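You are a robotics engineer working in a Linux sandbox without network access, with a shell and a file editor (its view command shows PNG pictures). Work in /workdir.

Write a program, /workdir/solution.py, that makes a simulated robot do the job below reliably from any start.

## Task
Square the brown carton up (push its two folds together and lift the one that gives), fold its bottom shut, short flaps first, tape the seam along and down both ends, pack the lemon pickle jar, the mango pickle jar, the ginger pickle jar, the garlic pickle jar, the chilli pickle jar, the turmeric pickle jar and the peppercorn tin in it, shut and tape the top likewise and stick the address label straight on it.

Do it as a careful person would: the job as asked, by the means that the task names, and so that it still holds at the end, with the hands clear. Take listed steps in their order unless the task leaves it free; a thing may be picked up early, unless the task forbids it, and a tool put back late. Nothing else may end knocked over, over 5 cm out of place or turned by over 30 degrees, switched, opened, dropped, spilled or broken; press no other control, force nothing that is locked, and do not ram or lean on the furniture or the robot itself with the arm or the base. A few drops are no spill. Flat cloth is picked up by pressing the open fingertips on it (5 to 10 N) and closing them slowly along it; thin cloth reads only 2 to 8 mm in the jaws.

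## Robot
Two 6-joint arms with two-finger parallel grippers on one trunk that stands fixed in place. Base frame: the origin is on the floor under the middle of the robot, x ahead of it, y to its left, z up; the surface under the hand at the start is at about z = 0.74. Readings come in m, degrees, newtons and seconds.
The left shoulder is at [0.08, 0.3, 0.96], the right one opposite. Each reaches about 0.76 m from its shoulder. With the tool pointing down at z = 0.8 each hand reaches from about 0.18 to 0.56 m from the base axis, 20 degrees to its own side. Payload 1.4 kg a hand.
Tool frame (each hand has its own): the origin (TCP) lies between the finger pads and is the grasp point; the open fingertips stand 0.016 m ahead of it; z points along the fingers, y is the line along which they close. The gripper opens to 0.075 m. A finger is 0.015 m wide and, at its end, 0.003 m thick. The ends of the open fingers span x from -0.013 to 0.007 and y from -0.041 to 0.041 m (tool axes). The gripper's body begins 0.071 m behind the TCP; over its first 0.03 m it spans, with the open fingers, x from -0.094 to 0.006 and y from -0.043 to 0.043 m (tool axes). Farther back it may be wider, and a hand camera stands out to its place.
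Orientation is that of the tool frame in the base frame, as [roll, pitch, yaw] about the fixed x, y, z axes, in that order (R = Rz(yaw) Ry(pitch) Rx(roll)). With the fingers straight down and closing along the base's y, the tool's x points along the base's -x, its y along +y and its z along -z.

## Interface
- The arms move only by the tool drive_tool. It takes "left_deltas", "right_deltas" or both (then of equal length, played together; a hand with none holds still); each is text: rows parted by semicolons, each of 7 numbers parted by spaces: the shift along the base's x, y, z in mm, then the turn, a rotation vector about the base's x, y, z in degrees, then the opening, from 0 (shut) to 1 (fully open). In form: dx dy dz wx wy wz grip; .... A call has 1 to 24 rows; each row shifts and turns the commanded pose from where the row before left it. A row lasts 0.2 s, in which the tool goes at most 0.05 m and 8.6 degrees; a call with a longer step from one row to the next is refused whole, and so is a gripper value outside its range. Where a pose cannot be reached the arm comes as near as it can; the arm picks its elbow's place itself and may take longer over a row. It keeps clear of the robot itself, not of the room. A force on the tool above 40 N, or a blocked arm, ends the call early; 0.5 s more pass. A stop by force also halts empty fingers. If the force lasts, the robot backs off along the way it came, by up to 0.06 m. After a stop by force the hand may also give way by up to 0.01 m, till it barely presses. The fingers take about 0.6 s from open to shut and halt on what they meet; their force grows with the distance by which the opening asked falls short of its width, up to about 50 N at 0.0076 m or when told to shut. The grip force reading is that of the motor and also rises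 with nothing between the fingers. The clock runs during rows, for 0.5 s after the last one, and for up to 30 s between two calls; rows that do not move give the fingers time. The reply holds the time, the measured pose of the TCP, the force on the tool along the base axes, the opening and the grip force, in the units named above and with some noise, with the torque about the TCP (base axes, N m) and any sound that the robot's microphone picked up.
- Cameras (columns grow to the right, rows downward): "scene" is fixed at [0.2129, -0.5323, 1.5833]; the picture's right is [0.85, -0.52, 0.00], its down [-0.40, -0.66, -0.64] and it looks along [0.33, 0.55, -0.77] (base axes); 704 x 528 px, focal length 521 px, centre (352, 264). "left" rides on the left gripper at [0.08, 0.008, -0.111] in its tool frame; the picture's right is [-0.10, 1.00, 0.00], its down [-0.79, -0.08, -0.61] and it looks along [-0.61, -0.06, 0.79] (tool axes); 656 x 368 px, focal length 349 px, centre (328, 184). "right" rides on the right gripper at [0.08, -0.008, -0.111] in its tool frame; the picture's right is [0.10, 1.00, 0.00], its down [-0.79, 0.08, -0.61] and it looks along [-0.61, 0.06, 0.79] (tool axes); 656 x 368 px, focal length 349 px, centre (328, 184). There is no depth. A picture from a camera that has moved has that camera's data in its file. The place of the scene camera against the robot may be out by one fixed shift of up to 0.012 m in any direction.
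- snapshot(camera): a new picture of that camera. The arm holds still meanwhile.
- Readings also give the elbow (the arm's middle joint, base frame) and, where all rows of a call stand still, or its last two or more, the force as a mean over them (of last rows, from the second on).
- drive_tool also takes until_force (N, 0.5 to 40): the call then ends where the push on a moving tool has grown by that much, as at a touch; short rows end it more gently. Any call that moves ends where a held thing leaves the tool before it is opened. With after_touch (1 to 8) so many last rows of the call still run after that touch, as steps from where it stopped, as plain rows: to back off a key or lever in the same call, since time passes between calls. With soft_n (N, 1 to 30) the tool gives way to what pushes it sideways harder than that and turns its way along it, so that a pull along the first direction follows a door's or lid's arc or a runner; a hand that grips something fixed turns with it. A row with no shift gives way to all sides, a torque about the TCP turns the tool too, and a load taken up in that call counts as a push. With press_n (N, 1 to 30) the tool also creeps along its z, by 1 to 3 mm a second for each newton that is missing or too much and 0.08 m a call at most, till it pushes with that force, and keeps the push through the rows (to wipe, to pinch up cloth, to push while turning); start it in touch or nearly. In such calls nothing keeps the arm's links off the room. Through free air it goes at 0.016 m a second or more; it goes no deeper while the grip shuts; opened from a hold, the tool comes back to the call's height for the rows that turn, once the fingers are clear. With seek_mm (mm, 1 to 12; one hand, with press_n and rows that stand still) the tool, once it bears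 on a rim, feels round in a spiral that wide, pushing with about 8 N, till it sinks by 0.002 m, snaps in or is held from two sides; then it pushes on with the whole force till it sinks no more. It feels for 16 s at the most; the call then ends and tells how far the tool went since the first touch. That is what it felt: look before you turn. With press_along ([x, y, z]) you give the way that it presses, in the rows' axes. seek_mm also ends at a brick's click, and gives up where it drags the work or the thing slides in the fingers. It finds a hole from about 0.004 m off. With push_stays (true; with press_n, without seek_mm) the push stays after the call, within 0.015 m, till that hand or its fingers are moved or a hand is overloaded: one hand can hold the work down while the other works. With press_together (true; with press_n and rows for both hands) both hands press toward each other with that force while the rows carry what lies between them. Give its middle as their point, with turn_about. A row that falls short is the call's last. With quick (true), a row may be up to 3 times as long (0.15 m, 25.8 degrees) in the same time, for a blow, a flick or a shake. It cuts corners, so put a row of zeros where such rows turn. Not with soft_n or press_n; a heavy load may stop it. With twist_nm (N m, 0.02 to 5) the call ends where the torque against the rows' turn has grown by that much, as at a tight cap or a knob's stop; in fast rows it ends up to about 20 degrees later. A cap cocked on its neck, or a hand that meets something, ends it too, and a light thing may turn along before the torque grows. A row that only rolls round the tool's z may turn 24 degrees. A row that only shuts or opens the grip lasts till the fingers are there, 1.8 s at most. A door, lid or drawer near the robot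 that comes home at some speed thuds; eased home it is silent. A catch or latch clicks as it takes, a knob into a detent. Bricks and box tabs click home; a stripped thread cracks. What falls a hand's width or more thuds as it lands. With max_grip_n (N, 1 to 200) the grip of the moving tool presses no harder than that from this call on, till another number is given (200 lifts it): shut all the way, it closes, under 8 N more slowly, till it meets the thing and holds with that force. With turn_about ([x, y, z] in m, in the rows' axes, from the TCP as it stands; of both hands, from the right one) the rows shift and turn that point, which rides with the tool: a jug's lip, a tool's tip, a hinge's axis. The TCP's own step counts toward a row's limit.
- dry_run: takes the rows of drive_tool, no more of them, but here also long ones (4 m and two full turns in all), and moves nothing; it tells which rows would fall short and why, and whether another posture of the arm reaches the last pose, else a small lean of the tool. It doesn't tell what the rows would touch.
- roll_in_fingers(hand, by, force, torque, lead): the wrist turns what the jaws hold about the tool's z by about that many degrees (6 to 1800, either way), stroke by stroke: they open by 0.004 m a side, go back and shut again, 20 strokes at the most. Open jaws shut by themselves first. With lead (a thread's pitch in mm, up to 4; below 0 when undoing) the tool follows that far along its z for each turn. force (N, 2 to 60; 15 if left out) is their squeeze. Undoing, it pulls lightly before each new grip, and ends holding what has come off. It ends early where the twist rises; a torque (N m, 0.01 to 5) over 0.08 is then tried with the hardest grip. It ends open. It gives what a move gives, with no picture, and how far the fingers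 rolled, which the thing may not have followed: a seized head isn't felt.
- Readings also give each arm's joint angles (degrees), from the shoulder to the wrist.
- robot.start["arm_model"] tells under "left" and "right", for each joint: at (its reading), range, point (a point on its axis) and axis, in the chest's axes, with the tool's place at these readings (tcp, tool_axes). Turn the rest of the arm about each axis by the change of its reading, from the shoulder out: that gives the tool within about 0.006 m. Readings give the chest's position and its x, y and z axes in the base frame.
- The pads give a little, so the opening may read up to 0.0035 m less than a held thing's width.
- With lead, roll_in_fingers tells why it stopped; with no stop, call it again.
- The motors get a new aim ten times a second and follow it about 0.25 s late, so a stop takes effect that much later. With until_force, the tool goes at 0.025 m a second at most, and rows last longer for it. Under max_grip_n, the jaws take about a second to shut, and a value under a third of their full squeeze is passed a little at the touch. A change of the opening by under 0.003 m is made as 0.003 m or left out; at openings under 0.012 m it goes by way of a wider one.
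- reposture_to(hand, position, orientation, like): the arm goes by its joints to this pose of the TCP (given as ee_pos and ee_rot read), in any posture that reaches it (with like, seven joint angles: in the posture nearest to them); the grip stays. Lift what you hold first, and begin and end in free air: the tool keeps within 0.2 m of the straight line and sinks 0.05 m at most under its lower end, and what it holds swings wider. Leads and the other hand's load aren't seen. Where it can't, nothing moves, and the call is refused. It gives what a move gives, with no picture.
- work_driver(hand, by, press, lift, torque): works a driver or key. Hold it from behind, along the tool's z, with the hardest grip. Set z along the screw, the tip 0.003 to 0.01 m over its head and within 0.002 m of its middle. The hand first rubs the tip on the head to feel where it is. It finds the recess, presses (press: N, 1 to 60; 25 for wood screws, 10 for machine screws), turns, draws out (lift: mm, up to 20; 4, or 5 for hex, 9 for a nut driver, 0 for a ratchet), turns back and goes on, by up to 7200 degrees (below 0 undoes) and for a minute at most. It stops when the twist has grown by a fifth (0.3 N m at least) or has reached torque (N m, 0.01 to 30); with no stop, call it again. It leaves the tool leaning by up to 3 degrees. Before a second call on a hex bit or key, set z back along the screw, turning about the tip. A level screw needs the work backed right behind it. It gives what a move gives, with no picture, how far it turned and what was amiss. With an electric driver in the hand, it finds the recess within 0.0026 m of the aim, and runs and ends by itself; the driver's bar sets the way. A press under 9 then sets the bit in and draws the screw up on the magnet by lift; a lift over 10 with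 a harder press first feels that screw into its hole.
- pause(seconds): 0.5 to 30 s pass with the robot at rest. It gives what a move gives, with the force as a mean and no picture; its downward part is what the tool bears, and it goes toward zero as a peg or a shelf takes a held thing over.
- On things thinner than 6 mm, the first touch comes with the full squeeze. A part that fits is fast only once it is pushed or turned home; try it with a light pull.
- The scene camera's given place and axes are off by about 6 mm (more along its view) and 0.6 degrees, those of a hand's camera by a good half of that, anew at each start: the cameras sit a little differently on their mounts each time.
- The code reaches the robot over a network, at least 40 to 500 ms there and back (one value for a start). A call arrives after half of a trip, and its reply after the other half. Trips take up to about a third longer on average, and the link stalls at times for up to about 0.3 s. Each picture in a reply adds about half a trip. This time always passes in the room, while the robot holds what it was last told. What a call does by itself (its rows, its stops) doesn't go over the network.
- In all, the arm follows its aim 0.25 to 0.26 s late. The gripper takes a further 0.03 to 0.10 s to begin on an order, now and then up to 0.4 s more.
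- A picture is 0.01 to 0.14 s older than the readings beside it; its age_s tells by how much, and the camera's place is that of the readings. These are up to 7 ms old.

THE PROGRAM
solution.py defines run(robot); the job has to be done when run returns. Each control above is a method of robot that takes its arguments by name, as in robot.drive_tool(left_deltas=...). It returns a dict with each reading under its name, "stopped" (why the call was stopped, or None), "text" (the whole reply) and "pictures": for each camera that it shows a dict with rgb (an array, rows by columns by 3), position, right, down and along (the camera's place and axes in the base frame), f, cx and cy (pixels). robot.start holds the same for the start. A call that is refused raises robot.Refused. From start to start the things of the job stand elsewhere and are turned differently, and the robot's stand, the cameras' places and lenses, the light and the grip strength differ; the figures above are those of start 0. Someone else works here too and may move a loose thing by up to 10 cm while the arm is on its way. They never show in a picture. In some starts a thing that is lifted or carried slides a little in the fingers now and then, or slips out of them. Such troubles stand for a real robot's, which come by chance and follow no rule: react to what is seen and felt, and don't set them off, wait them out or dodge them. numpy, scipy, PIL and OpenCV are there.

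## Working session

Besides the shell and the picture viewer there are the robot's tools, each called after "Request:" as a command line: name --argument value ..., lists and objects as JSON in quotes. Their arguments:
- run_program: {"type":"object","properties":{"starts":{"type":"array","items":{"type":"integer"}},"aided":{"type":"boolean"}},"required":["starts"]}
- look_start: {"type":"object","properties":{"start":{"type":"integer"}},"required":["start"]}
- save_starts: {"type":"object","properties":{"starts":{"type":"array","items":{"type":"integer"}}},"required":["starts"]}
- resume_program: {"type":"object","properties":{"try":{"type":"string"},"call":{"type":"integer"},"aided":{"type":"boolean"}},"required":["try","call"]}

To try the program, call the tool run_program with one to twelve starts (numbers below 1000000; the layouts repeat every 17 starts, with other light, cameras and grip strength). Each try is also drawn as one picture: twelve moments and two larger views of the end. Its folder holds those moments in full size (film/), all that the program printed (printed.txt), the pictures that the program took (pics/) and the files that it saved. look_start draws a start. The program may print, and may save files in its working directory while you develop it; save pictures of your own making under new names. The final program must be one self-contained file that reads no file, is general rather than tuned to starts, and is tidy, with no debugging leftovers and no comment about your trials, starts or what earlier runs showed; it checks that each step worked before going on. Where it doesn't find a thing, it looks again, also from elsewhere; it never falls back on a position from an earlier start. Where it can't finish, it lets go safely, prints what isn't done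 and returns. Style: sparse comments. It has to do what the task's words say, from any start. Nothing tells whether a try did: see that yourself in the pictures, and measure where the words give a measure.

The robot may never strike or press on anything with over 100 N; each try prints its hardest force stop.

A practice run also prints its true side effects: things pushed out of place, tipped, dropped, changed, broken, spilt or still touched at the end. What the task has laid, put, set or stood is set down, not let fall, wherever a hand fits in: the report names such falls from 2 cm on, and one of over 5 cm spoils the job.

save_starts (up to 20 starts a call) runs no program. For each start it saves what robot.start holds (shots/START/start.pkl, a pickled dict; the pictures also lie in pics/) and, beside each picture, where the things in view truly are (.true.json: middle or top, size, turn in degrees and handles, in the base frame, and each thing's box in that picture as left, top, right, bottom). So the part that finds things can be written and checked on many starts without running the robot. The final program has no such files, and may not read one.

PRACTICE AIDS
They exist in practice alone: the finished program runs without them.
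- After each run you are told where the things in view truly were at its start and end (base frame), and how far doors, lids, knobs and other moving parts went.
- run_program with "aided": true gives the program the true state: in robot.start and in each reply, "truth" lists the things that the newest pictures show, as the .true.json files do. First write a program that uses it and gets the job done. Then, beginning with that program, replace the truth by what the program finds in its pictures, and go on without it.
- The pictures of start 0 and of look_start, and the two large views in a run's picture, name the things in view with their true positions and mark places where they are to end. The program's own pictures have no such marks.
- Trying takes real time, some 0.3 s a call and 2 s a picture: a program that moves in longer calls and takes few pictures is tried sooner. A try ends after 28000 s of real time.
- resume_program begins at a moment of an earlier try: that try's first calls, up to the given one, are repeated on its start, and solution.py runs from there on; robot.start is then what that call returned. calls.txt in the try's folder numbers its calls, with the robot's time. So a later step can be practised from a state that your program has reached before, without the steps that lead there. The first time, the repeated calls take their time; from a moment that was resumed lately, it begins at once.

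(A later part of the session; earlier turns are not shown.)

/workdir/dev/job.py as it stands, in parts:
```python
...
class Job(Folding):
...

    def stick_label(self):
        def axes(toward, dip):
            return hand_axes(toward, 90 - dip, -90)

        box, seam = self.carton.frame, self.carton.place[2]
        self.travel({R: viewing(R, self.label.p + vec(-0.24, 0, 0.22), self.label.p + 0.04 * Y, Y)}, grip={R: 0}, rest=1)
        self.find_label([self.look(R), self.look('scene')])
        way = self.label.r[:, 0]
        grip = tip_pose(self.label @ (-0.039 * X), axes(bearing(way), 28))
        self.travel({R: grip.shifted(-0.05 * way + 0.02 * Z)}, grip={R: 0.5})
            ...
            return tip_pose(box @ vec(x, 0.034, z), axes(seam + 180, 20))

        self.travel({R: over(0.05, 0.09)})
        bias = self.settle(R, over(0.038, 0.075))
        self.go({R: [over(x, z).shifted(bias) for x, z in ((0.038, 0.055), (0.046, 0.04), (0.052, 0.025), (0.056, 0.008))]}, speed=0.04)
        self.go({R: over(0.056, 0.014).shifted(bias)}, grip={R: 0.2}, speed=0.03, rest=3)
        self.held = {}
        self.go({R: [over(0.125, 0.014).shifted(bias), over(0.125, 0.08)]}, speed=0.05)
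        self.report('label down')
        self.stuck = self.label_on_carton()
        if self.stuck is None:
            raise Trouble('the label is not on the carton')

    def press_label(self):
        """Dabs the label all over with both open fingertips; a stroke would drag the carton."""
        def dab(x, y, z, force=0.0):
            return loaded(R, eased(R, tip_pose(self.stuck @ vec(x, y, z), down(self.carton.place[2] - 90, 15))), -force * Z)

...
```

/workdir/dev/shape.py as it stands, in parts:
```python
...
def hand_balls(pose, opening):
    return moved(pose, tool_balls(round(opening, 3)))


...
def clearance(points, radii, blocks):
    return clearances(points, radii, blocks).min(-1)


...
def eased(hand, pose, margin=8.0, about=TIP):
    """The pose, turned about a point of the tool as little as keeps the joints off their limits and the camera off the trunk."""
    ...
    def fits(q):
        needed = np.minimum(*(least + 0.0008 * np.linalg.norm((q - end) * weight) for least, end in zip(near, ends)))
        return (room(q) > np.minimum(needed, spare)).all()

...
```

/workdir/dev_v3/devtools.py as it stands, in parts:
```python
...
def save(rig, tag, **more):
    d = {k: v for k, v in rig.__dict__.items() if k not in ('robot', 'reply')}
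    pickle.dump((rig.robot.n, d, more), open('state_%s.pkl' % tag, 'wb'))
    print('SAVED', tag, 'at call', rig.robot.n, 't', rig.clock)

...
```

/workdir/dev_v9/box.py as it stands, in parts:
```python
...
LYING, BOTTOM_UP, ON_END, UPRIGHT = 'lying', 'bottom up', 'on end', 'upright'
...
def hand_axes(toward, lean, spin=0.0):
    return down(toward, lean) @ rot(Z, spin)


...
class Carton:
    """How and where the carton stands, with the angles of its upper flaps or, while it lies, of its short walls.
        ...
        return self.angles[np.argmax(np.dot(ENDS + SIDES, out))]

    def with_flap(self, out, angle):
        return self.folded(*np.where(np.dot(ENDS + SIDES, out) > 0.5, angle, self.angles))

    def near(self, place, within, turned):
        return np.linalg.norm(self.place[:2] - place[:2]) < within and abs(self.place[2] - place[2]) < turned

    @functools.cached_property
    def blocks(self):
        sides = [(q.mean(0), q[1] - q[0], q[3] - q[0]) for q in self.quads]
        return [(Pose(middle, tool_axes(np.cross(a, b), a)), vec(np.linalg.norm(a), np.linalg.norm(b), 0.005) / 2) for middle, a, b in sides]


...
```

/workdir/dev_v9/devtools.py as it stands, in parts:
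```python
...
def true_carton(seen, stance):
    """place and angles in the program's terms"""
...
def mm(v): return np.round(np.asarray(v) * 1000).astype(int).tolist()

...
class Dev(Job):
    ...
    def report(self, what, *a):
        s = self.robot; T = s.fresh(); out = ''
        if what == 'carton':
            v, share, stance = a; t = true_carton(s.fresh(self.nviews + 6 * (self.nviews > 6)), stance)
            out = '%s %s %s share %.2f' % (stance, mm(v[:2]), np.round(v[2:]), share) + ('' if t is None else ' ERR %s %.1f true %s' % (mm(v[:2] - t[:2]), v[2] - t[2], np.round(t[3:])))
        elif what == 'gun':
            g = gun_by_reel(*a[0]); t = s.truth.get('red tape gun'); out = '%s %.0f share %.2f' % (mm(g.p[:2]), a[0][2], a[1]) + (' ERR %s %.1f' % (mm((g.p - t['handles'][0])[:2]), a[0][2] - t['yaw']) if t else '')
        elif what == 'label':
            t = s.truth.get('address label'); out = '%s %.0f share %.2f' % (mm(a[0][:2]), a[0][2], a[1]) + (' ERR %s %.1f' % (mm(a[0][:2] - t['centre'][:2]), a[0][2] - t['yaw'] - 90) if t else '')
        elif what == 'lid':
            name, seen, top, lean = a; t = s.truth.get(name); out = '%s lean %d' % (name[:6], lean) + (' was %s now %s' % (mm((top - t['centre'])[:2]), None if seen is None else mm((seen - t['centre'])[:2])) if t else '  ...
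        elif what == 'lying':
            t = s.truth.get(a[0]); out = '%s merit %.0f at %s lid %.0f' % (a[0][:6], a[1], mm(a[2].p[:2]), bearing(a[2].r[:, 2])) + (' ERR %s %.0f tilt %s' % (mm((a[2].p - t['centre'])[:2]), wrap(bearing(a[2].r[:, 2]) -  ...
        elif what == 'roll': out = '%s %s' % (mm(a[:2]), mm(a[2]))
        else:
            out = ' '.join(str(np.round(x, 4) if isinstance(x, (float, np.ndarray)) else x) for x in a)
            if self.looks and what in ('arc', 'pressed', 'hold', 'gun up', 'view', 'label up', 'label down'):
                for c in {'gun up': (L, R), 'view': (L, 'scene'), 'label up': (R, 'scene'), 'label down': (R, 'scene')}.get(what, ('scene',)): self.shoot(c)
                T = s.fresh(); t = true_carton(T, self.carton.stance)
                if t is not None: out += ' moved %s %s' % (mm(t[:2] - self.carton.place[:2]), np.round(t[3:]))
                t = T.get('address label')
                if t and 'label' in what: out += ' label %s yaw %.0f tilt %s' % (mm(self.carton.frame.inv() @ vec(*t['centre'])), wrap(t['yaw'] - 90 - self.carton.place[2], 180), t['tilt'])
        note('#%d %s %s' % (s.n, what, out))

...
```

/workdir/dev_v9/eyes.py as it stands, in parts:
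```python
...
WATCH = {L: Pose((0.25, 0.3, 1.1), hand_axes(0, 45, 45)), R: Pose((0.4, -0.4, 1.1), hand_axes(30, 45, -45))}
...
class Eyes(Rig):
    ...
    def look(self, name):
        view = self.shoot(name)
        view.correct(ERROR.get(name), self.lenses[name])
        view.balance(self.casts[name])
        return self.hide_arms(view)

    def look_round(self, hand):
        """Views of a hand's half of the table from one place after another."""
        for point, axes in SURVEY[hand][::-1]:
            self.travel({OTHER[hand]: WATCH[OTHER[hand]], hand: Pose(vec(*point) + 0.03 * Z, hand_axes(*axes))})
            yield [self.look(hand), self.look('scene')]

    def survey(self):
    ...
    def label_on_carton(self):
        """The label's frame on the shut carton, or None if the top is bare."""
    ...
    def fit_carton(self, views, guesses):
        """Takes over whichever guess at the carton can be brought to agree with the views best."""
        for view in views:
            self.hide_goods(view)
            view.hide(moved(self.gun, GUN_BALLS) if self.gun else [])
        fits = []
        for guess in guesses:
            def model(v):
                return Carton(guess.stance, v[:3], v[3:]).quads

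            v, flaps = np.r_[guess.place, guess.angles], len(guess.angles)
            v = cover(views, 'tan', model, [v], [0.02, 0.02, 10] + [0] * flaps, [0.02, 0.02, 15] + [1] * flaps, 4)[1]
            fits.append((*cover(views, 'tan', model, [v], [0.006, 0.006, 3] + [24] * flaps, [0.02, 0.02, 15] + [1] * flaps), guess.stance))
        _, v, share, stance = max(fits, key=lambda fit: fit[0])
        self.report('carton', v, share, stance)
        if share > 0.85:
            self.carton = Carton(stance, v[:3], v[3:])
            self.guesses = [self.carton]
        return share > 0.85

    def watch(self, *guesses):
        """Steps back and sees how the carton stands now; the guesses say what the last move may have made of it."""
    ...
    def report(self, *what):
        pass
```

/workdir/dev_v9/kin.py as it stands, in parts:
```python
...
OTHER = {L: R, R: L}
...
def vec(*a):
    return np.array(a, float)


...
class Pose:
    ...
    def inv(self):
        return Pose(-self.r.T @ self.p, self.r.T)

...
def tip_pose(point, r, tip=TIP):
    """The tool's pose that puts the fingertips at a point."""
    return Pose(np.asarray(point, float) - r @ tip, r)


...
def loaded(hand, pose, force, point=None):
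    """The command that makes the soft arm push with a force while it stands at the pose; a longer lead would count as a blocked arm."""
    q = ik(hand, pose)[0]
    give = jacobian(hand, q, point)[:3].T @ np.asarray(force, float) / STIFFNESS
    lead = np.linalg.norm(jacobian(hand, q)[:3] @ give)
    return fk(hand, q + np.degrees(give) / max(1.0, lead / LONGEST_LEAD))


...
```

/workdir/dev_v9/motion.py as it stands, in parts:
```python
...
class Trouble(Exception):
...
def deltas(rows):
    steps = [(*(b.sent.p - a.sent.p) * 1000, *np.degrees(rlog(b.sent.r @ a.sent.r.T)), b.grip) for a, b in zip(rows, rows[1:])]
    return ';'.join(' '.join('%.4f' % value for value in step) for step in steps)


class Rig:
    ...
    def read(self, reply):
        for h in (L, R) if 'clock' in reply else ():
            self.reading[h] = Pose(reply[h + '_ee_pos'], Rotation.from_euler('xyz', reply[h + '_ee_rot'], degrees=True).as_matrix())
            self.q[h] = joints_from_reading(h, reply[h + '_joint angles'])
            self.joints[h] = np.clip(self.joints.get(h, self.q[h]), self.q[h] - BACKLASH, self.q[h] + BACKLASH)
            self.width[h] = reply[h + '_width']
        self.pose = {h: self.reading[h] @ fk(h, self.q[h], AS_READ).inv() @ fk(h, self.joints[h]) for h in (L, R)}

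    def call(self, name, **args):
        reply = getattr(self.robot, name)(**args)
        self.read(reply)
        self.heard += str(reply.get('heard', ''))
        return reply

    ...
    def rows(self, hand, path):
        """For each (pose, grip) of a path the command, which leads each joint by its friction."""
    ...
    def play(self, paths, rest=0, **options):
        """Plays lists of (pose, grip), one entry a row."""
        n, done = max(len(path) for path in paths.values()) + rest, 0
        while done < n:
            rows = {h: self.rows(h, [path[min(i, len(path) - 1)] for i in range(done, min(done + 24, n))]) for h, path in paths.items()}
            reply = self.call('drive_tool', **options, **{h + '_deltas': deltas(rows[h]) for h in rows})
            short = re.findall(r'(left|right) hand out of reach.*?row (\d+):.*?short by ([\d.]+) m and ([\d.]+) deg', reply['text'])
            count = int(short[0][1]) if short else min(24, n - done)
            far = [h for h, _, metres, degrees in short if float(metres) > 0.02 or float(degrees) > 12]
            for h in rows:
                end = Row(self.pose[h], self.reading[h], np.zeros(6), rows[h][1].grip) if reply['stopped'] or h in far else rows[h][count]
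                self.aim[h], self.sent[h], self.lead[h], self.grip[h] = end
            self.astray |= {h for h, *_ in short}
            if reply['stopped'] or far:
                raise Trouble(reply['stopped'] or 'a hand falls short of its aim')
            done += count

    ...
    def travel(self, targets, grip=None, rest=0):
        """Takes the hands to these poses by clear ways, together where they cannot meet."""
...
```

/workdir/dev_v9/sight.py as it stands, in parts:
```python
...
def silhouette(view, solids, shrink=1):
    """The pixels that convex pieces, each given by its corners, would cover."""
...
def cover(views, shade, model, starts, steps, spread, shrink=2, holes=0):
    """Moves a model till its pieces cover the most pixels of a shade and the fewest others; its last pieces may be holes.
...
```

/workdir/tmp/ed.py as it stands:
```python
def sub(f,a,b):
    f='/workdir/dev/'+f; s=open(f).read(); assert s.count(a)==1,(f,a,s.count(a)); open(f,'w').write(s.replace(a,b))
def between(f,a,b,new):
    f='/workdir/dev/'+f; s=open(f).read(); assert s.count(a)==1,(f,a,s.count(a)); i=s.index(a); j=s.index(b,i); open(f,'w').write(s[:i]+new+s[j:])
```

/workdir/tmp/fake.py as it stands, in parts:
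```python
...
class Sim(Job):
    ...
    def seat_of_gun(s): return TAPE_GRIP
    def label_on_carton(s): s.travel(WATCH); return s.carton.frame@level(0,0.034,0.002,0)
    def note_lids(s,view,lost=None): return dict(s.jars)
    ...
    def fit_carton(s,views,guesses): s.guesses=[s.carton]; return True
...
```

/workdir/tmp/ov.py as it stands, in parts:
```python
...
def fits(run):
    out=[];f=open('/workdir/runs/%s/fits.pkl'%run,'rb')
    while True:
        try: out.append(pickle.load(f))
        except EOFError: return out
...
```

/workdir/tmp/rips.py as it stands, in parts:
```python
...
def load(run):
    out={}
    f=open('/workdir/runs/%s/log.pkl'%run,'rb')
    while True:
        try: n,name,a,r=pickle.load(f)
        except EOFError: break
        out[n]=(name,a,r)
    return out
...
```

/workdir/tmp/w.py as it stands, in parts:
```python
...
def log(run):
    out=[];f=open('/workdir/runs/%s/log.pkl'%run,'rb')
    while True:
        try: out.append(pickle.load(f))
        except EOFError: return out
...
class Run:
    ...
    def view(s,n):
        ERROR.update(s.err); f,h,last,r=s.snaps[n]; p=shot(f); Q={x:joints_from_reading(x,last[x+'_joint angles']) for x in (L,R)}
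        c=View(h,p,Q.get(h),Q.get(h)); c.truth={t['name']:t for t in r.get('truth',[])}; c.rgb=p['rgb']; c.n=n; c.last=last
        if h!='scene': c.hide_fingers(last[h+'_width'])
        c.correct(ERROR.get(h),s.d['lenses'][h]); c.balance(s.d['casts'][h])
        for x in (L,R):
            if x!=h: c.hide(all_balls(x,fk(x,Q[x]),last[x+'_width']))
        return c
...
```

View /workdir/tmp/m.png

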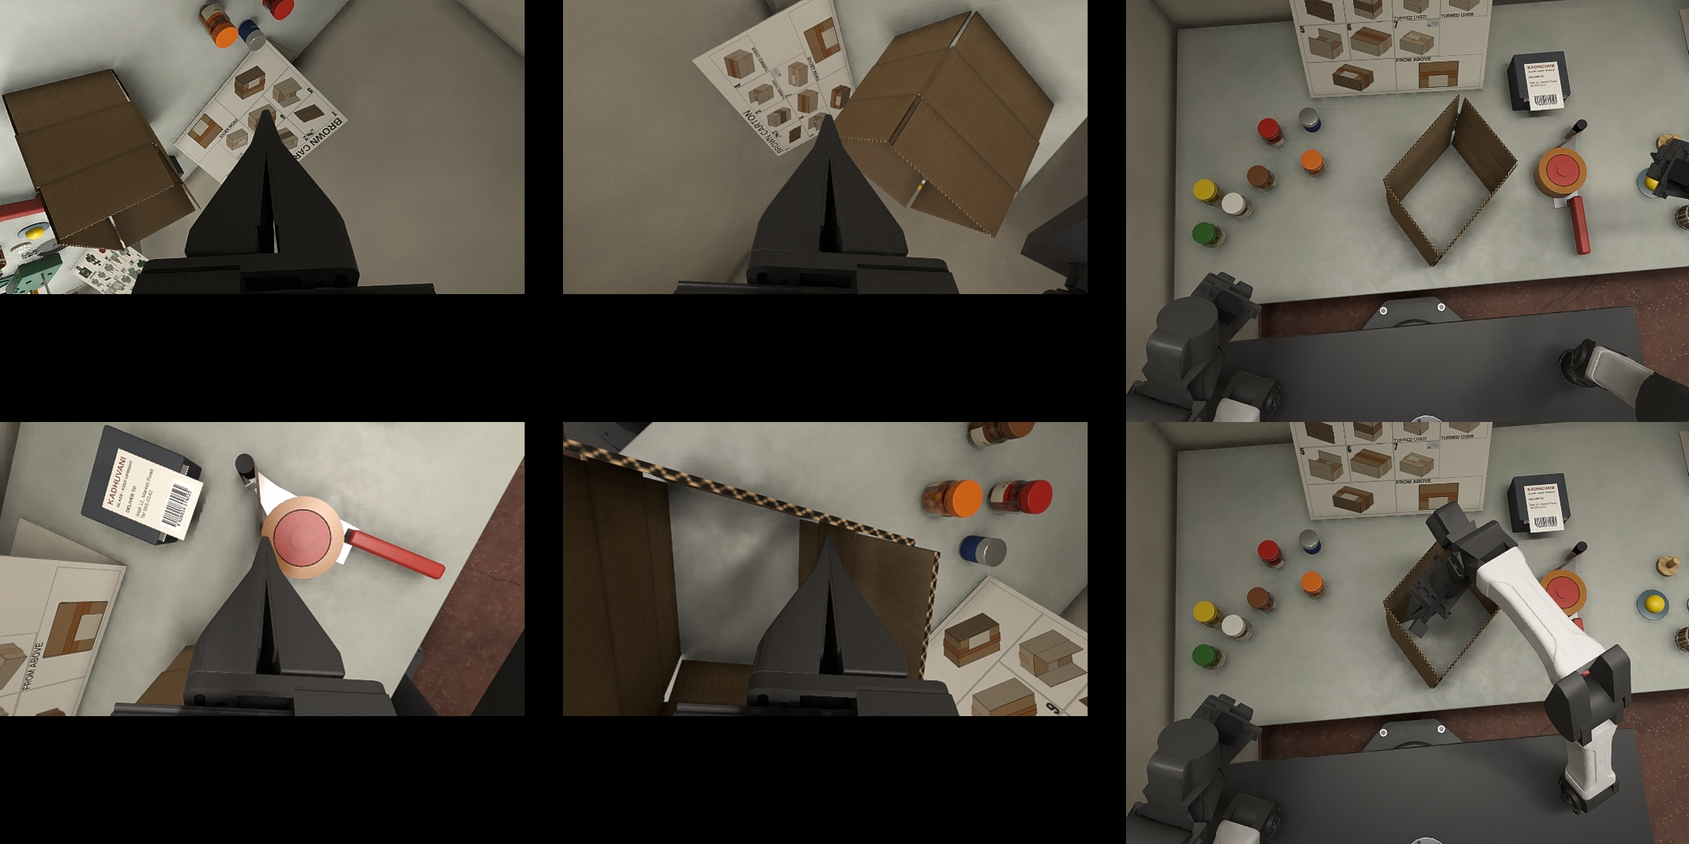

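```bash
cd /workdir/tmp; cat > z8.py <<'E'
from w import *
for run in sys.argv[1:]:
    lg=log(run); notes=open('/workdir/runs/%s/notes.txt'%run).read(); marks={int(b):int(a) for a,b in re.findall(r'== (\d+) .*?call (\d+)',notes)}
    out=[]; last=None
    for n,name,_,rep in lg:
        T={t['name']:t for t in rep.get('truth',[])}
        w=[t['now'] if 'back' not in k else 180-t['now'] for k,t in T.items() if 'wall' in k and 'now' in t][:1]
        if w and n>=min(k for k,v in marks.items() if v==2) and n<min([k for k,v in marks.items() if v==7]+[9999]) and (last is None or abs(w[0]-last)>=4): out.append('%d:%.0f'%(n,w[0])); last=w[0]
        if n in marks and 2<=marks[n]<=7: out.append('|%d|'%marks[n])
    print(run[4:],' '.join(out))
E
python z8.py 104_start{2,3,4,5,6,7,9,10,11,13,14,15};  sed -n '/== 1 /,/== 2 /p' ../runs/104_start3/notes.txt | tail -16 | cut -c1-140; sed -n '/== 4 /,/== 6 /p' ../runs/104_start3/notes.txt | cut -c1-140; sed -n 1,58p ../dev/box.py
```

```text
start2 126:88 |2| |3| |4| |5| |6| |7|
start3 94:88 |2| 99:76 |3| |4| 166:81 185:88 |5| |6| |7|
start4 117:89 |2| |3| |4| |5| |6| |7|
start5 151:89 |2| 156:79 |3| |4| 184:84 |5| 209:88 |6| |7|
start6 97:90 |2| 102:84 |3| |4| |5| 181:89 |6| |7|
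start7 136:88 |2| 139:83 141:78 |3| |4| 169:84 186:88 |5| |6| |7|
start9 161:89 |2| 166:84 |3| |4| 202:88 |5| |6| |7|
start10 160:90 |2| 168:86 |3| |4| |5| |6| |7|
start11 121:88 |2| 138:84 |3| |4| |5| 189:88 |6| |7|
start13 188:91 |2| 193:78 206:83 |3| |4| 241:88 |5| |6| |7|
start14 156:89 |2| 161:76 172:81 |3| |4| 207:85 |5| 240:89 |6| |7|
start15 97:90 |2| 102:83 |3| |4| 145:88 |5| |6| |7|
#36 lid ginger lean 0 was [1, 1] now [1, 0]
#49 lid mango  lean 0 was [0, 2] now [0, 2]
#64 carton lying [363, 55] [123.   2.] share 0.98 ERR [-2, 2] 0.3 true [2.]
#68 miss -0.0006 0.7505
#70 arc 0 0.3746 0.7402 0.7508 moved [-10, 9] [2.]
#72 arc 8 0.369 0.7403 0.7583 moved [-10, 10] [4.]
#74 arc 14 0.3653 0.7405 0.7776 moved [-8, 11] [11.]
#76 arc 25 0.3618 0.7402 0.8127 moved [-9, 11] [25.]
#78 arc 45 0.3463 0.7399 0.863 moved [-9, 10] [47.]
#80 arc 60 0.3296 0.7397 0.8865 moved [-8, 10] [61.]
#82 arc 80 0.298 0.7394 0.906 moved [-8, 10] [81.]
#84 arc 102 0.2385 0.7395 0.9007 moved [-6, 8] [109.]
#87 arc 134 0.271 0.9582 0.8684 moved [22, -14] [135.]
#89 arc 100 0.3135 0.9584 0.9131 moved [21, -13] [100.]
#94 carton lying [379, 48] [123.  85.] share 0.96 ERR [-5, 6] 0.1 true [88.]
== 2 stand it bottom up: call 94 t 130
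== 4 fold the short bottom flaps: call 163 t 237
#166 flap 0.0024
#171 pressed  moved [3, -8] [23. -0. -2. -4.]
#174 flap 0.0027
#179 pressed  moved [-4, 3] [23. 25. -1. -5.]
#183 carton bottom up [426, -83] [137.  25.  27.  -1.  -2.] share 0.88 ERR [-5, 0] 1.3 true [23. 25. -1. nan]
#190 carton bottom up [429, -84] [136.  90.  90.  -1.  -6.] share 0.94
== 5 fold the long bottom flaps: call 190 t 281
#193 flap 0.0027
#204 carton bottom up [426, -86] [136.  90.  90.  -1.  48.] share 0.94 ERR [-6, -1] 1.2 true [nan 92. -1. 49.]
#207 flap 0.0024
#218 carton bottom up [420, -87] [135.  90.  90.  49.  48.] share 0.96 ERR [-7, 1] 1.1 true [nan 92. 48. 49.]
== 6 tape the bottom: call 218 t 335
from kin import *
from kin import _turn
from shape import *
HALF_L, HALF_W, WALL, FLAP = 0.11, 0.08, 0.096, 0.08
ENDS, SIDES = (X, -X), (Y, -Y)
LYING, BOTTOM_UP, ON_END, UPRIGHT = 'lying', 'bottom up', 'on end', 'upright'
# Where the carton stands (x, y, heading of its seam) for both hands to reach its bottom, its inside and its top.
BOTTOM_WORK, TURNING, PACKING, TOP_WORK = (0.437, -0.087, 130), (0.46, -0.06, 146), (0.375, 0.05, 143), (0.457, -0.06, 141)
TAPING = {BOTTOM_UP: (0.436, -0.072, 134), UPRIGHT: (0.453, -0.06, 139)}
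LABEL_Z = TABLE + 0.075


def hand_axes(toward, lean, spin=0.0):
    return down(toward, lean) @ rot(Z, spin)


def level(x, y, z, yaw):
    return Pose((x, y, z), _turn(2, yaw))


def flap_frame(box, out, angle):
    """A flap's frame: origin mid-hinge, x along the hinge, y toward its free edge, z out of its outer face."""
    a = math.radians(angle)
    hinge = out * (HALF_L - 0.002) - 0.004 * Z if out[0] else out * (HALF_W - 0.002)
    up, normal = Z * math.cos(a) - out * math.sin(a), out * math.cos(a) + Z * math.sin(a)
    return box @ Pose(hinge, np.column_stack([(-out[1], out[0], 0), up, normal]))


def standing_quads(angles, depth):
    quads = []
    for out, angle in zip(ENDS + SIDES, angles):
        a = math.radians(angle)
        hinge = out * HALF_L - 0.004 * Z if out[0] else out * HALF_W
        half = (HALF_W if out[0] else HALF_L) * vec(-out[1], out[0], 0)
        edge = hinge + (FLAP + 0.001) * (Z * math.cos(a) - out * math.sin(a))
        low = hinge * vec(1, 1, 0) - depth * Z
        quads += [(low - half, low + half, hinge + half, hinge - half), (hinge - 0.97 * half, hinge + 0.97 * half, edge + 0.97 * half, edge - 0.97 * half)]
    return np.array(quads + [(*quads[0][:2], *quads[2][:2])])


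def lying_quads(angle):
    a = math.radians(angle)
    rise = 2 * HALF_W * vec(-math.cos(a), 0, math.sin(a)) + 0.003 * Z
    ring = [vec(HALF_L, 0, 0.003), vec(-HALF_L, 0, 0.003), vec(-HALF_L, 0, 0.003) + rise, vec(HALF_L, 0, 0.003) + rise]
    wide = [(WALL / 2 + FLAP + extra) * Y for extra in (0.001, -0.003) * 2]
    return np.array([(p - w, p + w, q + w, q - w) for p, q, w in zip(ring, ring[1:] + ring[:1], wide)])


class Carton:
    """How and where the carton stands, with the angles of its upper flaps or, while it lies, of its short walls.

    Its frame lies in the middle of the upper rim, or of the wall that it lies on, with x along the long walls."""

    def __init__(self, stance, place, angles=(0, 0, 0, 0)):
        self.stance, self.place, self.angles = stance, np.array(place, float), np.array(angles, float)
        depth = WALL + (FLAP + 0.001 if stance == BOTTOM_UP else 0.002)
        self.frame = level(place[0], place[1], TABLE + {LYING: 0, ON_END: HALF_L}.get(stance, depth), place[2])
        if stance == ON_END:
```

```bash
cd /workdir/tmp; cat > e2.py <<'E'
from ed import *
between('eyes.py','''            def model(v):
                return Carton(guess.stance, v[:3], v[3:]).quads''','''        return share > 0.85''','''            def model(v):
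                carton = Carton(guess.stance, v[:3], v[4:])
                return carton.frame @ (carton.frame.inv() @ carton.quads @ np.array([[1, 0.2 * v[3], 0], [0.8 * v[3], 1, 0], Z]))

            v, flaps, shear = np.r_[guess.place, 0, guess.angles], len(guess.angles), 0.15 * (guess.stance == BOTTOM_UP and guess.angles[0] < 65)
            spread = [0.02, 0.02, 15] + [1] * (1 + flaps)
            v = cover(views, 'tan', model, [v], [0.02, 0.02, 10] + [0] * (1 + flaps), spread, 4)[1]
            fits.append((*cover(views, 'tan', model, [v], [0.006, 0.006, 3, shear] + [24] * flaps, spread), guess.stance))
        _, v, share, stance = max(fits, key=lambda fit: fit[0])
        self.report('carton', np.r_[v[:3], v[4:], 57 * v[3]], share, stance)
        if share > 0.85:
            self.carton = Carton(stance, v[:3], v[4:])
            self.guesses = [self.carton]
''')
sub('eyes.py','''can be brought to agree with the views best."""''','''can be brought to agree with the views best; the open tube may stand sheared."""''')
sub('eyes.py','''            self.travel({OTHER[hand]: WATCH[OTHER[hand]], hand: Pose(vec(*point) + 0.03 * Z, hand_axes(*axes))})
            yield [self.look(hand), self.look('scene')]
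''','''            pose = Pose(vec(*point) + 0.03 * Z, hand_axes(*axes))
            balls = hand_balls(pose, 0.075)
            if not self.carton or clearance(balls[:, :3], balls[:, 3], [self.carton.bounds]) > 0.02:
                self.travel({OTHER[hand]: WATCH[OTHER[hand]], hand: pose})
                yield [self.look(hand), self.look('scene')]
''')
sub('box.py','''    @functools.cached_property
    def blocks(self):''','''    @property
    def bounds(self):
        corners = (self.frame.inv() @ self.quads).reshape(-1, 3)
        return self.frame @ Pose((corners.min(0) + corners.max(0)) / 2), np.ptp(corners, axis=0) / 2

    @functools.cached_property
    def blocks(self):''')
sub('motion.py','''            reply = self.call('drive_tool', **options, **{h + '_deltas': deltas(rows[h]) for h in rows})
''','''            try:
                reply = self.call('drive_tool', **options, **{h + '_deltas': deltas(rows[h]) for h in rows})
            except self.robot.Refused as refusal:
                reply = dict(self.call('pause', seconds=0.5), stopped=str(refusal))
''')
sub('job.py','''    def stick_label(self):
        def axes''','''    def carry_label(self):
        """Peels the label off by its free end, and lays it on the carton from its other end on."""
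        def axes''')
sub('job.py','''        self.report('label down')
        self.stuck = self.label_on_carton()
        if self.stuck is None:
            raise Trouble('the label is not on the carton')
''','''        self.report('label down')

    def stick_label(self):
        if self.guesses or not self.label_on_carton():
            self.guesses = []
            self.carry_label()
            if not self.label_on_carton():
                raise Trouble('the label is not on the carton')
''')
sub('job.py','''        def dab(x, y, z, force=0.0):
            return loaded(R, eased(R, tip_pose(self.stuck @''','''        stuck = self.stuck

        def dab(x, y, z, force=0.0):
            return loaded(R, eased(R, tip_pose(stuck @''')
E
sed -i '/^sub(.job.py.,...        def dab/,$d' e2.py; python e2.py; grep -n "stuck\|label_on_carton" ../dev/*.py
```

```text
../dev/eyes.py:296:    def label_on_carton(self):
../dev/eyes.py:309:        self.report('stuck', v, bare, share)
../dev/job.py:705:        if self.guesses or not self.label_on_carton():
../dev/job.py:708:            if not self.label_on_carton():
../dev/job.py:714:            return loaded(R, eased(R, tip_pose(self.stuck @ vec(x, y, z), down(self.carton.place[2] - 90, 15))), -force * Z)
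../dev/job.py:720:        label = self.label_on_carton()
```

```bash
cd /workdir/tmp; cat > e3.py <<'E'
from ed import *
between('job.py','    def stick_label(self):','    def press_label','''    def stick_label(self):
        self.guesses = []
        if not self.label_on_carton():
            self.carry_label()
        self.stuck = self.label_on_carton()
        if not self.stuck:
            raise Trouble('the label is not on the carton')

''')
E
python e3.py; sed -i 's/def label_on_carton(s): s.travel(WATCH); return s.carton.frame@level(0,0.034,0.002,0)/def label_on_carton(s): s.travel(WATCH); s.nl=getattr(s,"nl",0)+1; return s.nl>1 and s.carton.frame@level(0,0.034,0.002,0)/' fake.py
cat > z9.py <<'E'
from w import *
# refit all bottom-up carton fits with open flaps
class J(Eyes):
    def __init__(s): pass
    def report(s,*a): s.out=a
for run in sys.argv[1:]:
    r=Run(run); f=open('/workdir/runs/%s/fits.pkl'%run,'rb'); k=0
    while True:
        try: ns,poses,us,gs,casts,jars,gun,T=pickle.load(f)
        except EOFError: break
        if len(ns)!=3 or not any(g[0]==BOTTOM_UP and g[2][0]<65 for g in gs): continue
        j=J(); j.jars=jars; j.gun=gun; j.guesses=[]; views=[r.view(n) for n in ns]
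        j.fit_carton(views,[Carton(*g) for g in gs]); _,v,share,stance=j.out; t=true_carton(T,stance); w=[t_['now'] if 'back' not in n else 180-t_['now'] for n,t_ in T.items() if 'wall' in n and 'now' in t_][:1]
        print(run[4:],ns[-1],stance,np.round(v[3:]),'%.2f'%share,w,'' if t is None else 'ERR %s %.1f'%(mm(v[:2]-t[:2]),v[2]-t[2]))
E
OMP_NUM_THREADS=1 python z9.py 104_start{3,5,7,13} & OMP_NUM_THREADS=1 python z9.py 104_start{2,14,15,9}; wait; ls ../runs/104_start15 ../runs/104_start15/film
```

```text
start2 139 bottom up [0. 0. 1. 0. 5.] 0.97 [85.7] ERR [-1, 3] -0.4
start2 173 bottom up [25. 27. -0.  1.  4.] 0.97 [86.0] ERR [0, 2] -0.8
start2 180 bottom up [90. 90. -1.  0.  0.] 0.98 [88.5] ERR [-1, 0] -0.9
start14 169 bottom up [ 0.  1.  1.  0. 12.] 0.96 [77.6] ERR [-1, 1] 0.5
start14 181 bottom up [-1. -1. -2. -1.  9.] 0.96 [81.8] ERR [4, 0] 0.2
start14 215 bottom up [25. 27. -3. -3.  4.] 0.97 [85.2] ERR [2, 1] -0.9
start14 222 bottom up [90. 90. -4. -4.  0.] 0.98 [87.8] 
start15 110 bottom up [ 0. -1.  1. -2.  7.] 0.95 [83.0] ERR [-1, -2] -1.7
start15 143 bottom up [25. 26.  0. -5.  4.] 0.96 [85.1] ERR [-1, -4] -0.0
start15 150 bottom up [90. 90. -2. -6.  0.] 0.97 [88.1] 
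start9 174 bottom up [ 0.  0. -1.  0.  6.] 0.97 [84.2] ERR [0, -1] -0.1
start9 185 bottom up [ 0.  0. -1.  0.  2.] 0.97 [88.2] ERR [0, -1] -0.4
start9 219 bottom up [25. 26. -1. -1.  1.] 0.97 [88.7] ERR [-2, -1] -0.7
start9 226 bottom up [90. 90. -0. -2.  0.] 0.98 [90.0] 
start3 107 bottom up [ 1.  0.  0. -2. 13.] 0.87 [76.8] ERR [1, -4] -1.0
start3 134 bottom up [ 1. -2.  0. -1. 13.] 0.87 [76.8] ERR [1, -2] -1.2
start3 183 bottom up [25. 27. -1. -4.  6.] 0.89 [83.8] ERR [0, -1] -0.1
start3 190 bottom up [90. 90. -1. -5.  0.] 0.94 [87.7] 
start5 165 bottom up [ 0.  0.  1. -1. 12.] 0.96 [79.4] ERR [3, 3] 3.8
start5 199 bottom up [24. 27. -1. -1.  4.] 0.97 [85.0] ERR [1, -3] -0.1
start5 206 bottom up [90. 90. -1. -3.  0.] 0.97 [87.7] 
start7 150 bottom up [ 0.  0.  1.  0. 11.] 0.95 [78.5] ERR [-1, 8] 1.2
start7 184 bottom up [24. 27. -0.  1.  6.] 0.95 [84.5] ERR [-1, 6] 0.4
start7 191 bottom up [90. 90. -1. -0.  0.] 0.96 [87.8] ERR [-2, 7] -0.3
start13 201 bottom up [ 1.  0.  0. -1. 10.] 0.97 [79.8] ERR [-2, 0] 1.4
start13 213 bottom up [ 1.  0. -1. -2.  5.] 0.97 [83.4] ERR [1, -1] 0.3
start13 223 bottom up [ 2.  0. -1. -1.  4.] 0.97 [84.5] ERR [-3, -1] -0.0
start13 257 bottom up [25. 27. -0. -1.  1.] 0.98 [87.4] ERR [-2, -3] -1.5
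start13 264 bottom up [90. 90.  0. -2.  0.] 0.98 [89.6] ERR [-1, 1] -0.8
../runs/104_start15:
calls.txt
film
film.png
fits.pkl
log.pkl
moves.txt
notes.txt
pics
printed.txt
solution.py
state_0.pkl
state_1.pkl
state_10.pkl
state_11.pkl
state_12.pkl
state_13.pkl
state_14.pkl
state_2.pkl
state_3.pkl
state_4.pkl
state_5.pkl
state_6.pkl
state_7.pkl
state_8.pkl
state_9.pkl

../runs/104_start15/film:
00_0s.png
01_91s.png
02_192s.png
03_313s.png
04_429s.png
05_557s.png
06_740s.png
07_833s.png
08_925s.png
09_1036s.png
10_1086s.png
11_1140s.png
```

```bash
cd /workdir/tmp; cat > z10.py <<'E'
from w import *
r=Run('104_start3'); c=Carton(BOTTOM_UP,(0.425,-0.086,131.5),(1,0,0,-2)); s=13/57; q=c.frame@(c.frame.inv()@c.quads@np.array([[1,.2*s,0],[.8*s,1,0],Z]))
M=Image.new('RGB',(2016,528)); x=0
for n in (105,106,107):
    v=r.view(n); m=silhouette(v,q); im=np.dstack([v.tan*255,m*120,(1-v.usable)*200]).astype(np.uint8); M.paste(Image.fromarray(im),(x,0)); x+=im.shape[1]
    print(n,(v.tan*m*v.usable).sum()/(m*v.usable).sum(),(m*v.usable).sum(), r.d['casts'][v.name])
M.save('m.png')
E
python z10.py; grep -h "carton .* share" ../runs/104_start*/notes.txt | sed 's/.*share \(0\.[0-9]*\).*/\1/' | sort | uniq -c | tr '\n' ' '; grep -c "share 0.8" ../runs/104_start*/notes.txt
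```

```text
105 0.9731123 33648.0 [5.106 5.104 5.03 ]
106 0.9662989 48124.0 [5.226 5.203 5.125]
107 0.5017248 18443.0 [4.964 4.955 4.857]
      2 0.70       4 0.78       2 0.81       4 0.82       1 0.84       1 0.85       2 0.87       1 0.88       1 0.89       3 0.90      10 0.91       8 0.92      13 0.93      27 0.94      48 0.95      77 0.96      72 0.97      29 0.98       7 0.99 ../runs/104_start10/notes.txt:2
../runs/104_start11/notes.txt:3
../runs/104_start13/notes.txt:4
../runs/104_start14/notes.txt:6
../runs/104_start15/notes.txt:1
../runs/104_start2/notes.txt:1
../runs/104_start3/notes.txt:10
../runs/104_start4/notes.txt:3
../runs/104_start5/notes.txt:5
../runs/104_start6/notes.txt:2
../runs/104_start7/notes.txt:1
../runs/104_start9/notes.txt:1
```

View /workdir/tmp/m.png

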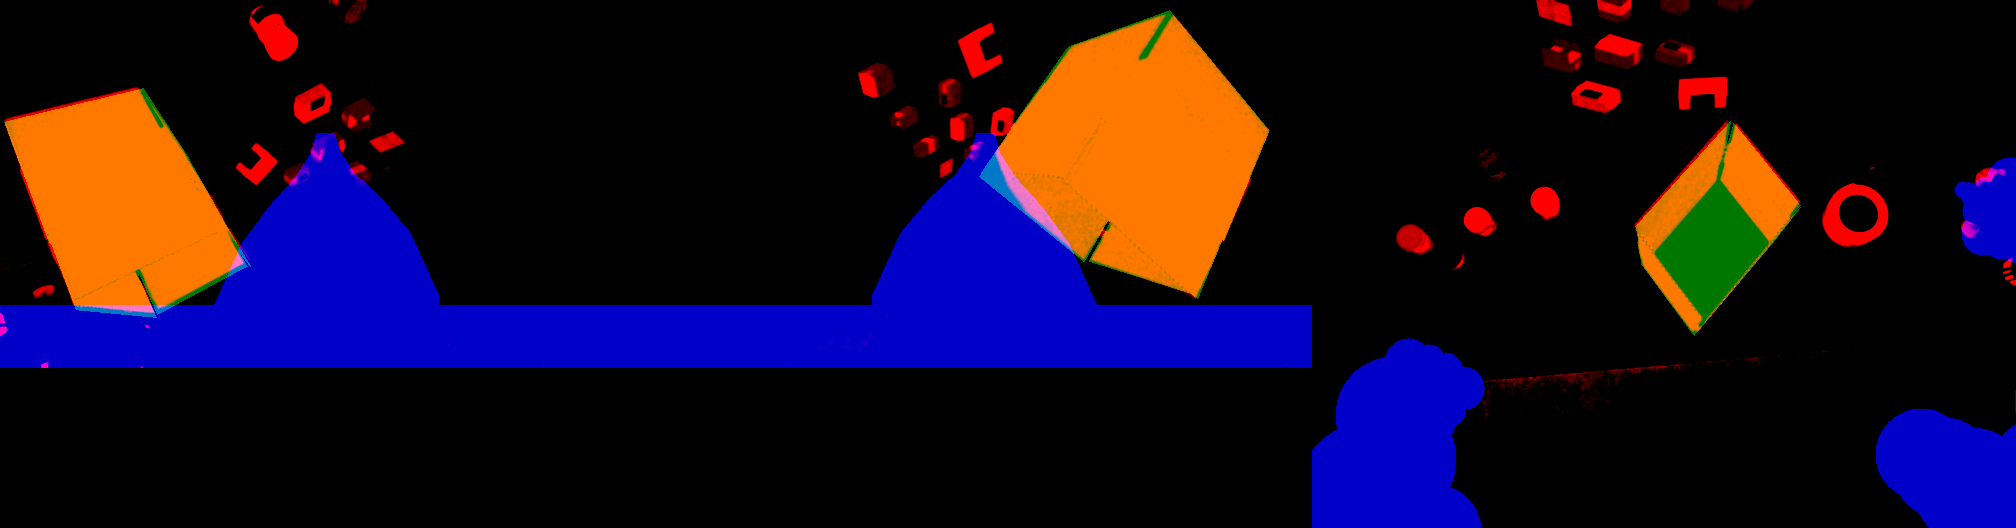

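View /workdir/runs/104_start15/film.png

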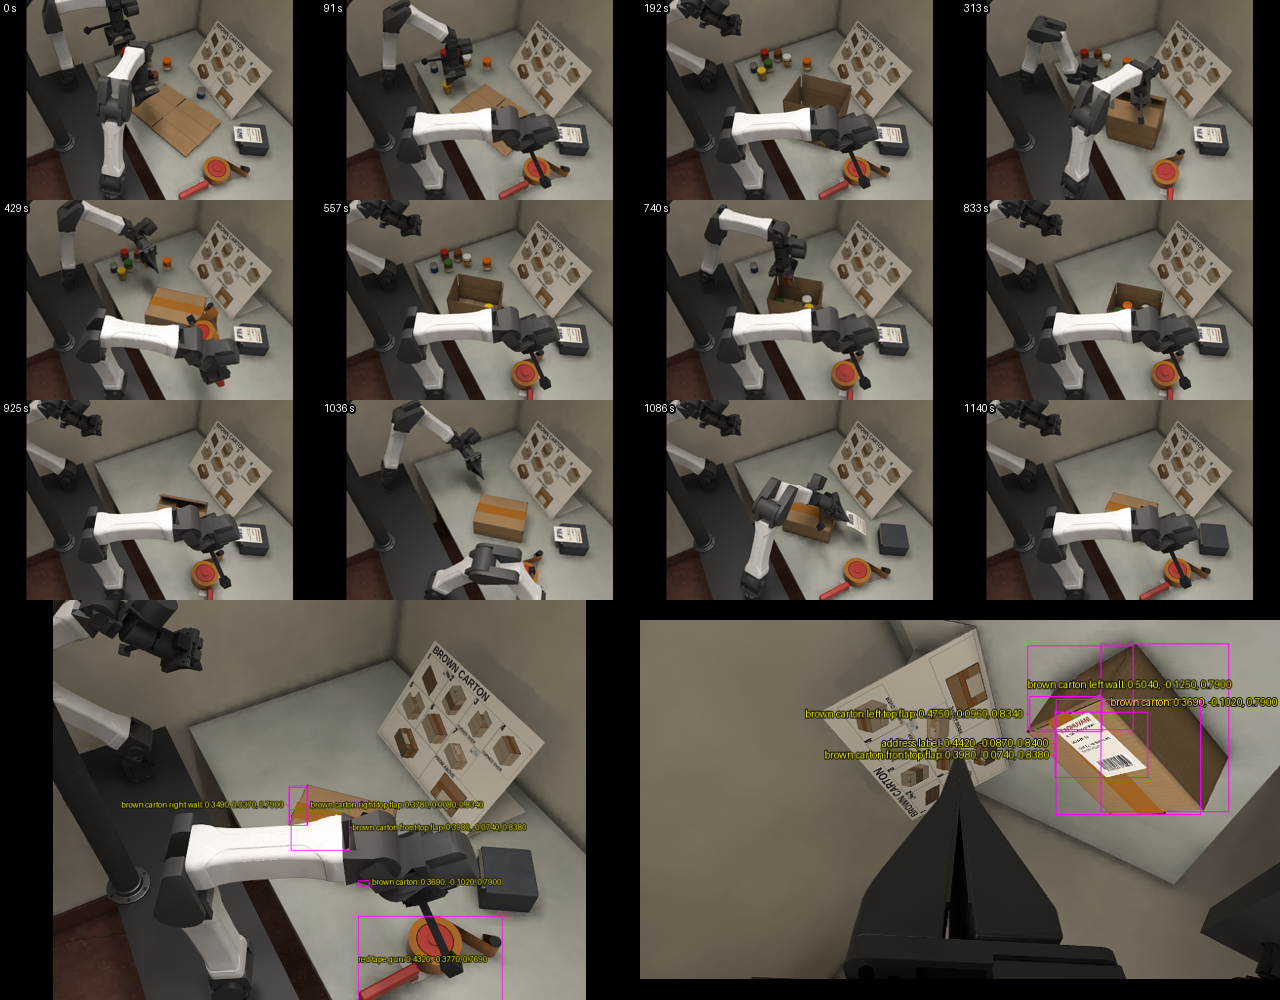

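```bash
cd /workdir; for s in 2 3 4 5 7 9 11 13 15; do echo "== $s"; sed -n '/== 12 /,/== end/p' runs/104_start$s/notes.txt | grep "label \|stuck" | grep -v == | cut -c1-130; done; sed -n '/== 12 /,/== end/p' runs/104_start15/notes.txt | head -3;  tail -22 runs/104_start15/moves.txt | cut -c1-90
```

```text
== 2
#578 label [647, -412] -1 share 0.77 ERR [-3, -2] -1.3
#588 label up  moved [1, -2] [90. 90. 90. 90.] label [-280, 224, 58] yaw 42 tilt 46
#597 label down  moved [1, -2] [90. 90. 90. 90.] label [9, 33, 2] yaw 2 tilt 1
#601 stuck [  0.449  -0.051 138.07    0.01    0.033   1.5  ] 0.816 0.9508
#611 stuck [  0.45   -0.053 137.32    0.011   0.034   2.25 ] 0.8158 0.9513
== 3
#627 label [661, -339] -1 share 0.84 ERR [-6, 1] -0.6
#636 label up  moved [4, -1] [90. 90. 90. 90.] label [-233, 160, 56] yaw 43 tilt 39
#645 label down  moved [3, 0] [90. 90. 90. 90.] label [3, 38, 2] yaw -0 tilt 0
#649 stuck [  0.457  -0.064 138.89    0.006   0.043   0.   ] 0.8006 0.9494
#659 stuck [  0.457  -0.066 138.74    0.006   0.042  -1.5  ] 0.7997 0.9496
== 4
#625 label [739, -323] -10 share 0.82 ERR [0, 0] 0.0
#634 label up  moved [4, -3] [90. 90. 90. 90.] label [-283, 90, 59] yaw 30 tilt 41
#642 label down  moved [3, -2] [90. 90. 90. 90.] label [12, 37, 2] yaw -2 tilt 1
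#646 stuck [  0.448  -0.049 139.17    0.015   0.04   -4.38 ] 0.8372 0.9479
#656 stuck [  0.447  -0.049 138.47    0.017   0.04   -3.75 ] 0.8377 0.95
== 5
#659 label [678, -345] -28 share 0.76 ERR [0, -6] 1.2
#668 label up  moved [1, 0] [90. 90. 90. 90.] label [-221, 91, 57] yaw 13 tilt 41
#694 label [683, -345] -30 share 0.63 ERR [263, -270] 13.2
#697 label [580, -336] 60 share 0.68 ERR [160, -261] 103.0
#700 label [577, -271] -47 share 0.79 ERR [157, -196] -3.9
#703 label [726, -264] -23 share 0.61 ERR [306, -189] 19.6
#706 label [678, -345] -28 share 0.68 ERR [258, -270] 15.5
#715 label up  moved [-1, 4] [90. 90. 90. 90.] label [17, 31, 2] yaw 0 tilt 1
#723 label down  moved [-1, 4] [90. 90. 90. 90.] label [17, 31, 2] yaw 0 tilt 0
#727 stuck [  0.452  -0.062 136.95    0.016   0.034   0.   ] 0.8247 0.9552
#737 stuck [  0.452  -0.062 136.83    0.015   0.034   0.75 ] 0.8236 0.9535
== 7
#650 label [679, -373] 18 share 0.75 ERR [-7, 1] -0.1
#660 label up  moved [4, -8] [90. 90. 90. 90.] label [-309, 190, 56] yaw 60 tilt 41
#669 label down  moved [3, -7] [90. 90. 90. 90.] label [7, 38, 3] yaw 0 tilt 2
#673 stuck [  0.451  -0.067 138.5     0.015   0.034   0.   ] 0.8172 0.9492
#683 stuck [  0.451  -0.068 138.5     0.015   0.033   0.   ] 0.8193 0.949
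== 9
#646 label [649, -315] 2 share 0.76 ERR [-1, -5] 1.7
#655 label up  moved [2, 2] [90. 90. 90. 90.] label [-208, 150, 56] yaw 42 tilt 45
#664 label down  moved [2, 2] [90. 90. 90. 90.] label [15, 34, 2] yaw -3 tilt 1
#668 stuck [  0.457  -0.065 139.06    0.018   0.037  -4.92 ] 0.8181 0.9526
#678 stuck [  0.456  -0.063 138.38    0.015   0.038  -3.78 ] 0.8181 0.953
== 11
#681 label [641, -322] -11 share 0.84 ERR [-5, -3] -0.9
#691 label up  moved [4, 1] [90. 90. 90. 90.] label [-200, 133, 59] yaw 33 tilt 46
#699 label down  moved [3, 1] [90. 90. 90. 90.] label [13, 31, 2] yaw 2 tilt 0
#703 stuck [  0.451  -0.058 138.05    0.015   0.034   1.5  ] 0.8513 0.9488
#713 stuck [  0.45   -0.058 136.92    0.014   0.034   0.75 ] 0.8514 0.9498
== 13
#739 label [700, -260] 0 share 0.83 ERR [0, 0] 0.4
#749 label up  moved [4, -1] [90. 90. 90. 90.] label [-222, 75, 63] yaw 42 tilt 41
#756 label down  moved [3, 0] [90. 90. 90. 90.] label [13, 35, 2] yaw -0 tilt 0
#760 stuck [  0.443  -0.059 137.9     0.018   0.042  -3.12 ] 0.831 0.9528
#770 stuck [  0.443  -0.059 138.15    0.018   0.037   1.5  ] 0.8284 0.952
== 15
#579 label [667, -298] -33 share 0.72 ERR [-4, -1] -0.3
#589 label up  moved [-40, 29] [90. 90. 90. 90.] label [-158, 50, 39] yaw 10 tilt 42
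#596 label down  moved [-40, 29] [90. 90. 90. 90.] label [8, 27, 3] yaw -0 tilt 2
#600 stuck [  0.423  -0.043 133.39   -0.045   0.022   0.   ] 0.8488 0.9469
#610 stuck [  0.422  -0.043 132.56   -0.045   0.023   5.43 ] 0.8504 0.9476
== 12 stick the label on: call 576 t 1065
#579 label [667, -298] -33 share 0.72 ERR [-4, -1] -0.3
#589 label up  moved [-40, 29] [90. 90. 90. 90.] label [-158, 50, 39] yaw 10 tilt 42
#572 r tip[357, -394, 749] miss[4, 5, 1] F[-1, 1, 2] w22
#573 r tip[357, -392, 748] miss[4, 4, 2] F[1, 0, 0] w53
#574 r tip[361, -393, 825] miss[0, 4, 0] F[-2, 1, -2] w53
#577 r tip[542, -293, 932] miss[0, 2, 1] F[2, 1, 2] w0
#580 r tip[594, -252, 836] miss[-1, 3, -1] F[-6, -4, 2] w38
#581 r tip[606, -253, 825] miss[-5, -1, -10] F[-3, 0, 2] w38
#582 r tip[607, -253, 825] miss[-10, -2, -18] F[0, 0, 5] w38
#583 r tip[607, -253, 824] miss[-14, -4, -25] F[3, 1, 5] w38
#584 r tip[624, -279, 799] miss[1, 1, 0] F[-4, 0, 1] w38
#585 r tip[630, -282, 819] miss[-5, 3, -20] F[-4, 0, 4] w0
#586 r tip[517, -209, 843] miss[0, 2, 1] F[5, 2, -3] w0
#587 r tip[517, -209, 904] miss[0, 2, -1] F[0, -1, -3] w0
#590 r tip[406, -67, 926] miss[0, 3, 2] F[-3, -9, 0] w0
#591 r tip[414, -72, 912] miss[1, -1, 1] F[0, 2, 1] w0
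#592 r tip[404, -65, 852] miss[-3, 5, -6] F[-1, -5, 3] w0
#593 r tip[404, -65, 854] miss[-2, 5, -2] F[-1, -5, 0] w15
#594 r tip[349, -18, 917] miss[1, 4, 1] F[2, 10, 0] w15
#597 l tip[264, 299, 1092] miss[-1, -1, -2] F[0, 0, 0] w0 r tip[409, -391, 1089] miss[1, -
#601 r tip[436, -93, 880] miss[1, 2, 0] F[2, 0, 0] w75
#604 r tip[436, -92, 879] miss[2, 1, 1] F[-1, 0, 0] w75
#606 r tip[437, -91, 879] miss[0, 1, 1] F[2, 2, -1] w18
#607 l tip[264, 299, 1092] miss[-1, -1, -2] F[1, 0, 0] w0 r tip[410, -393, 1090] miss[1, 1
```

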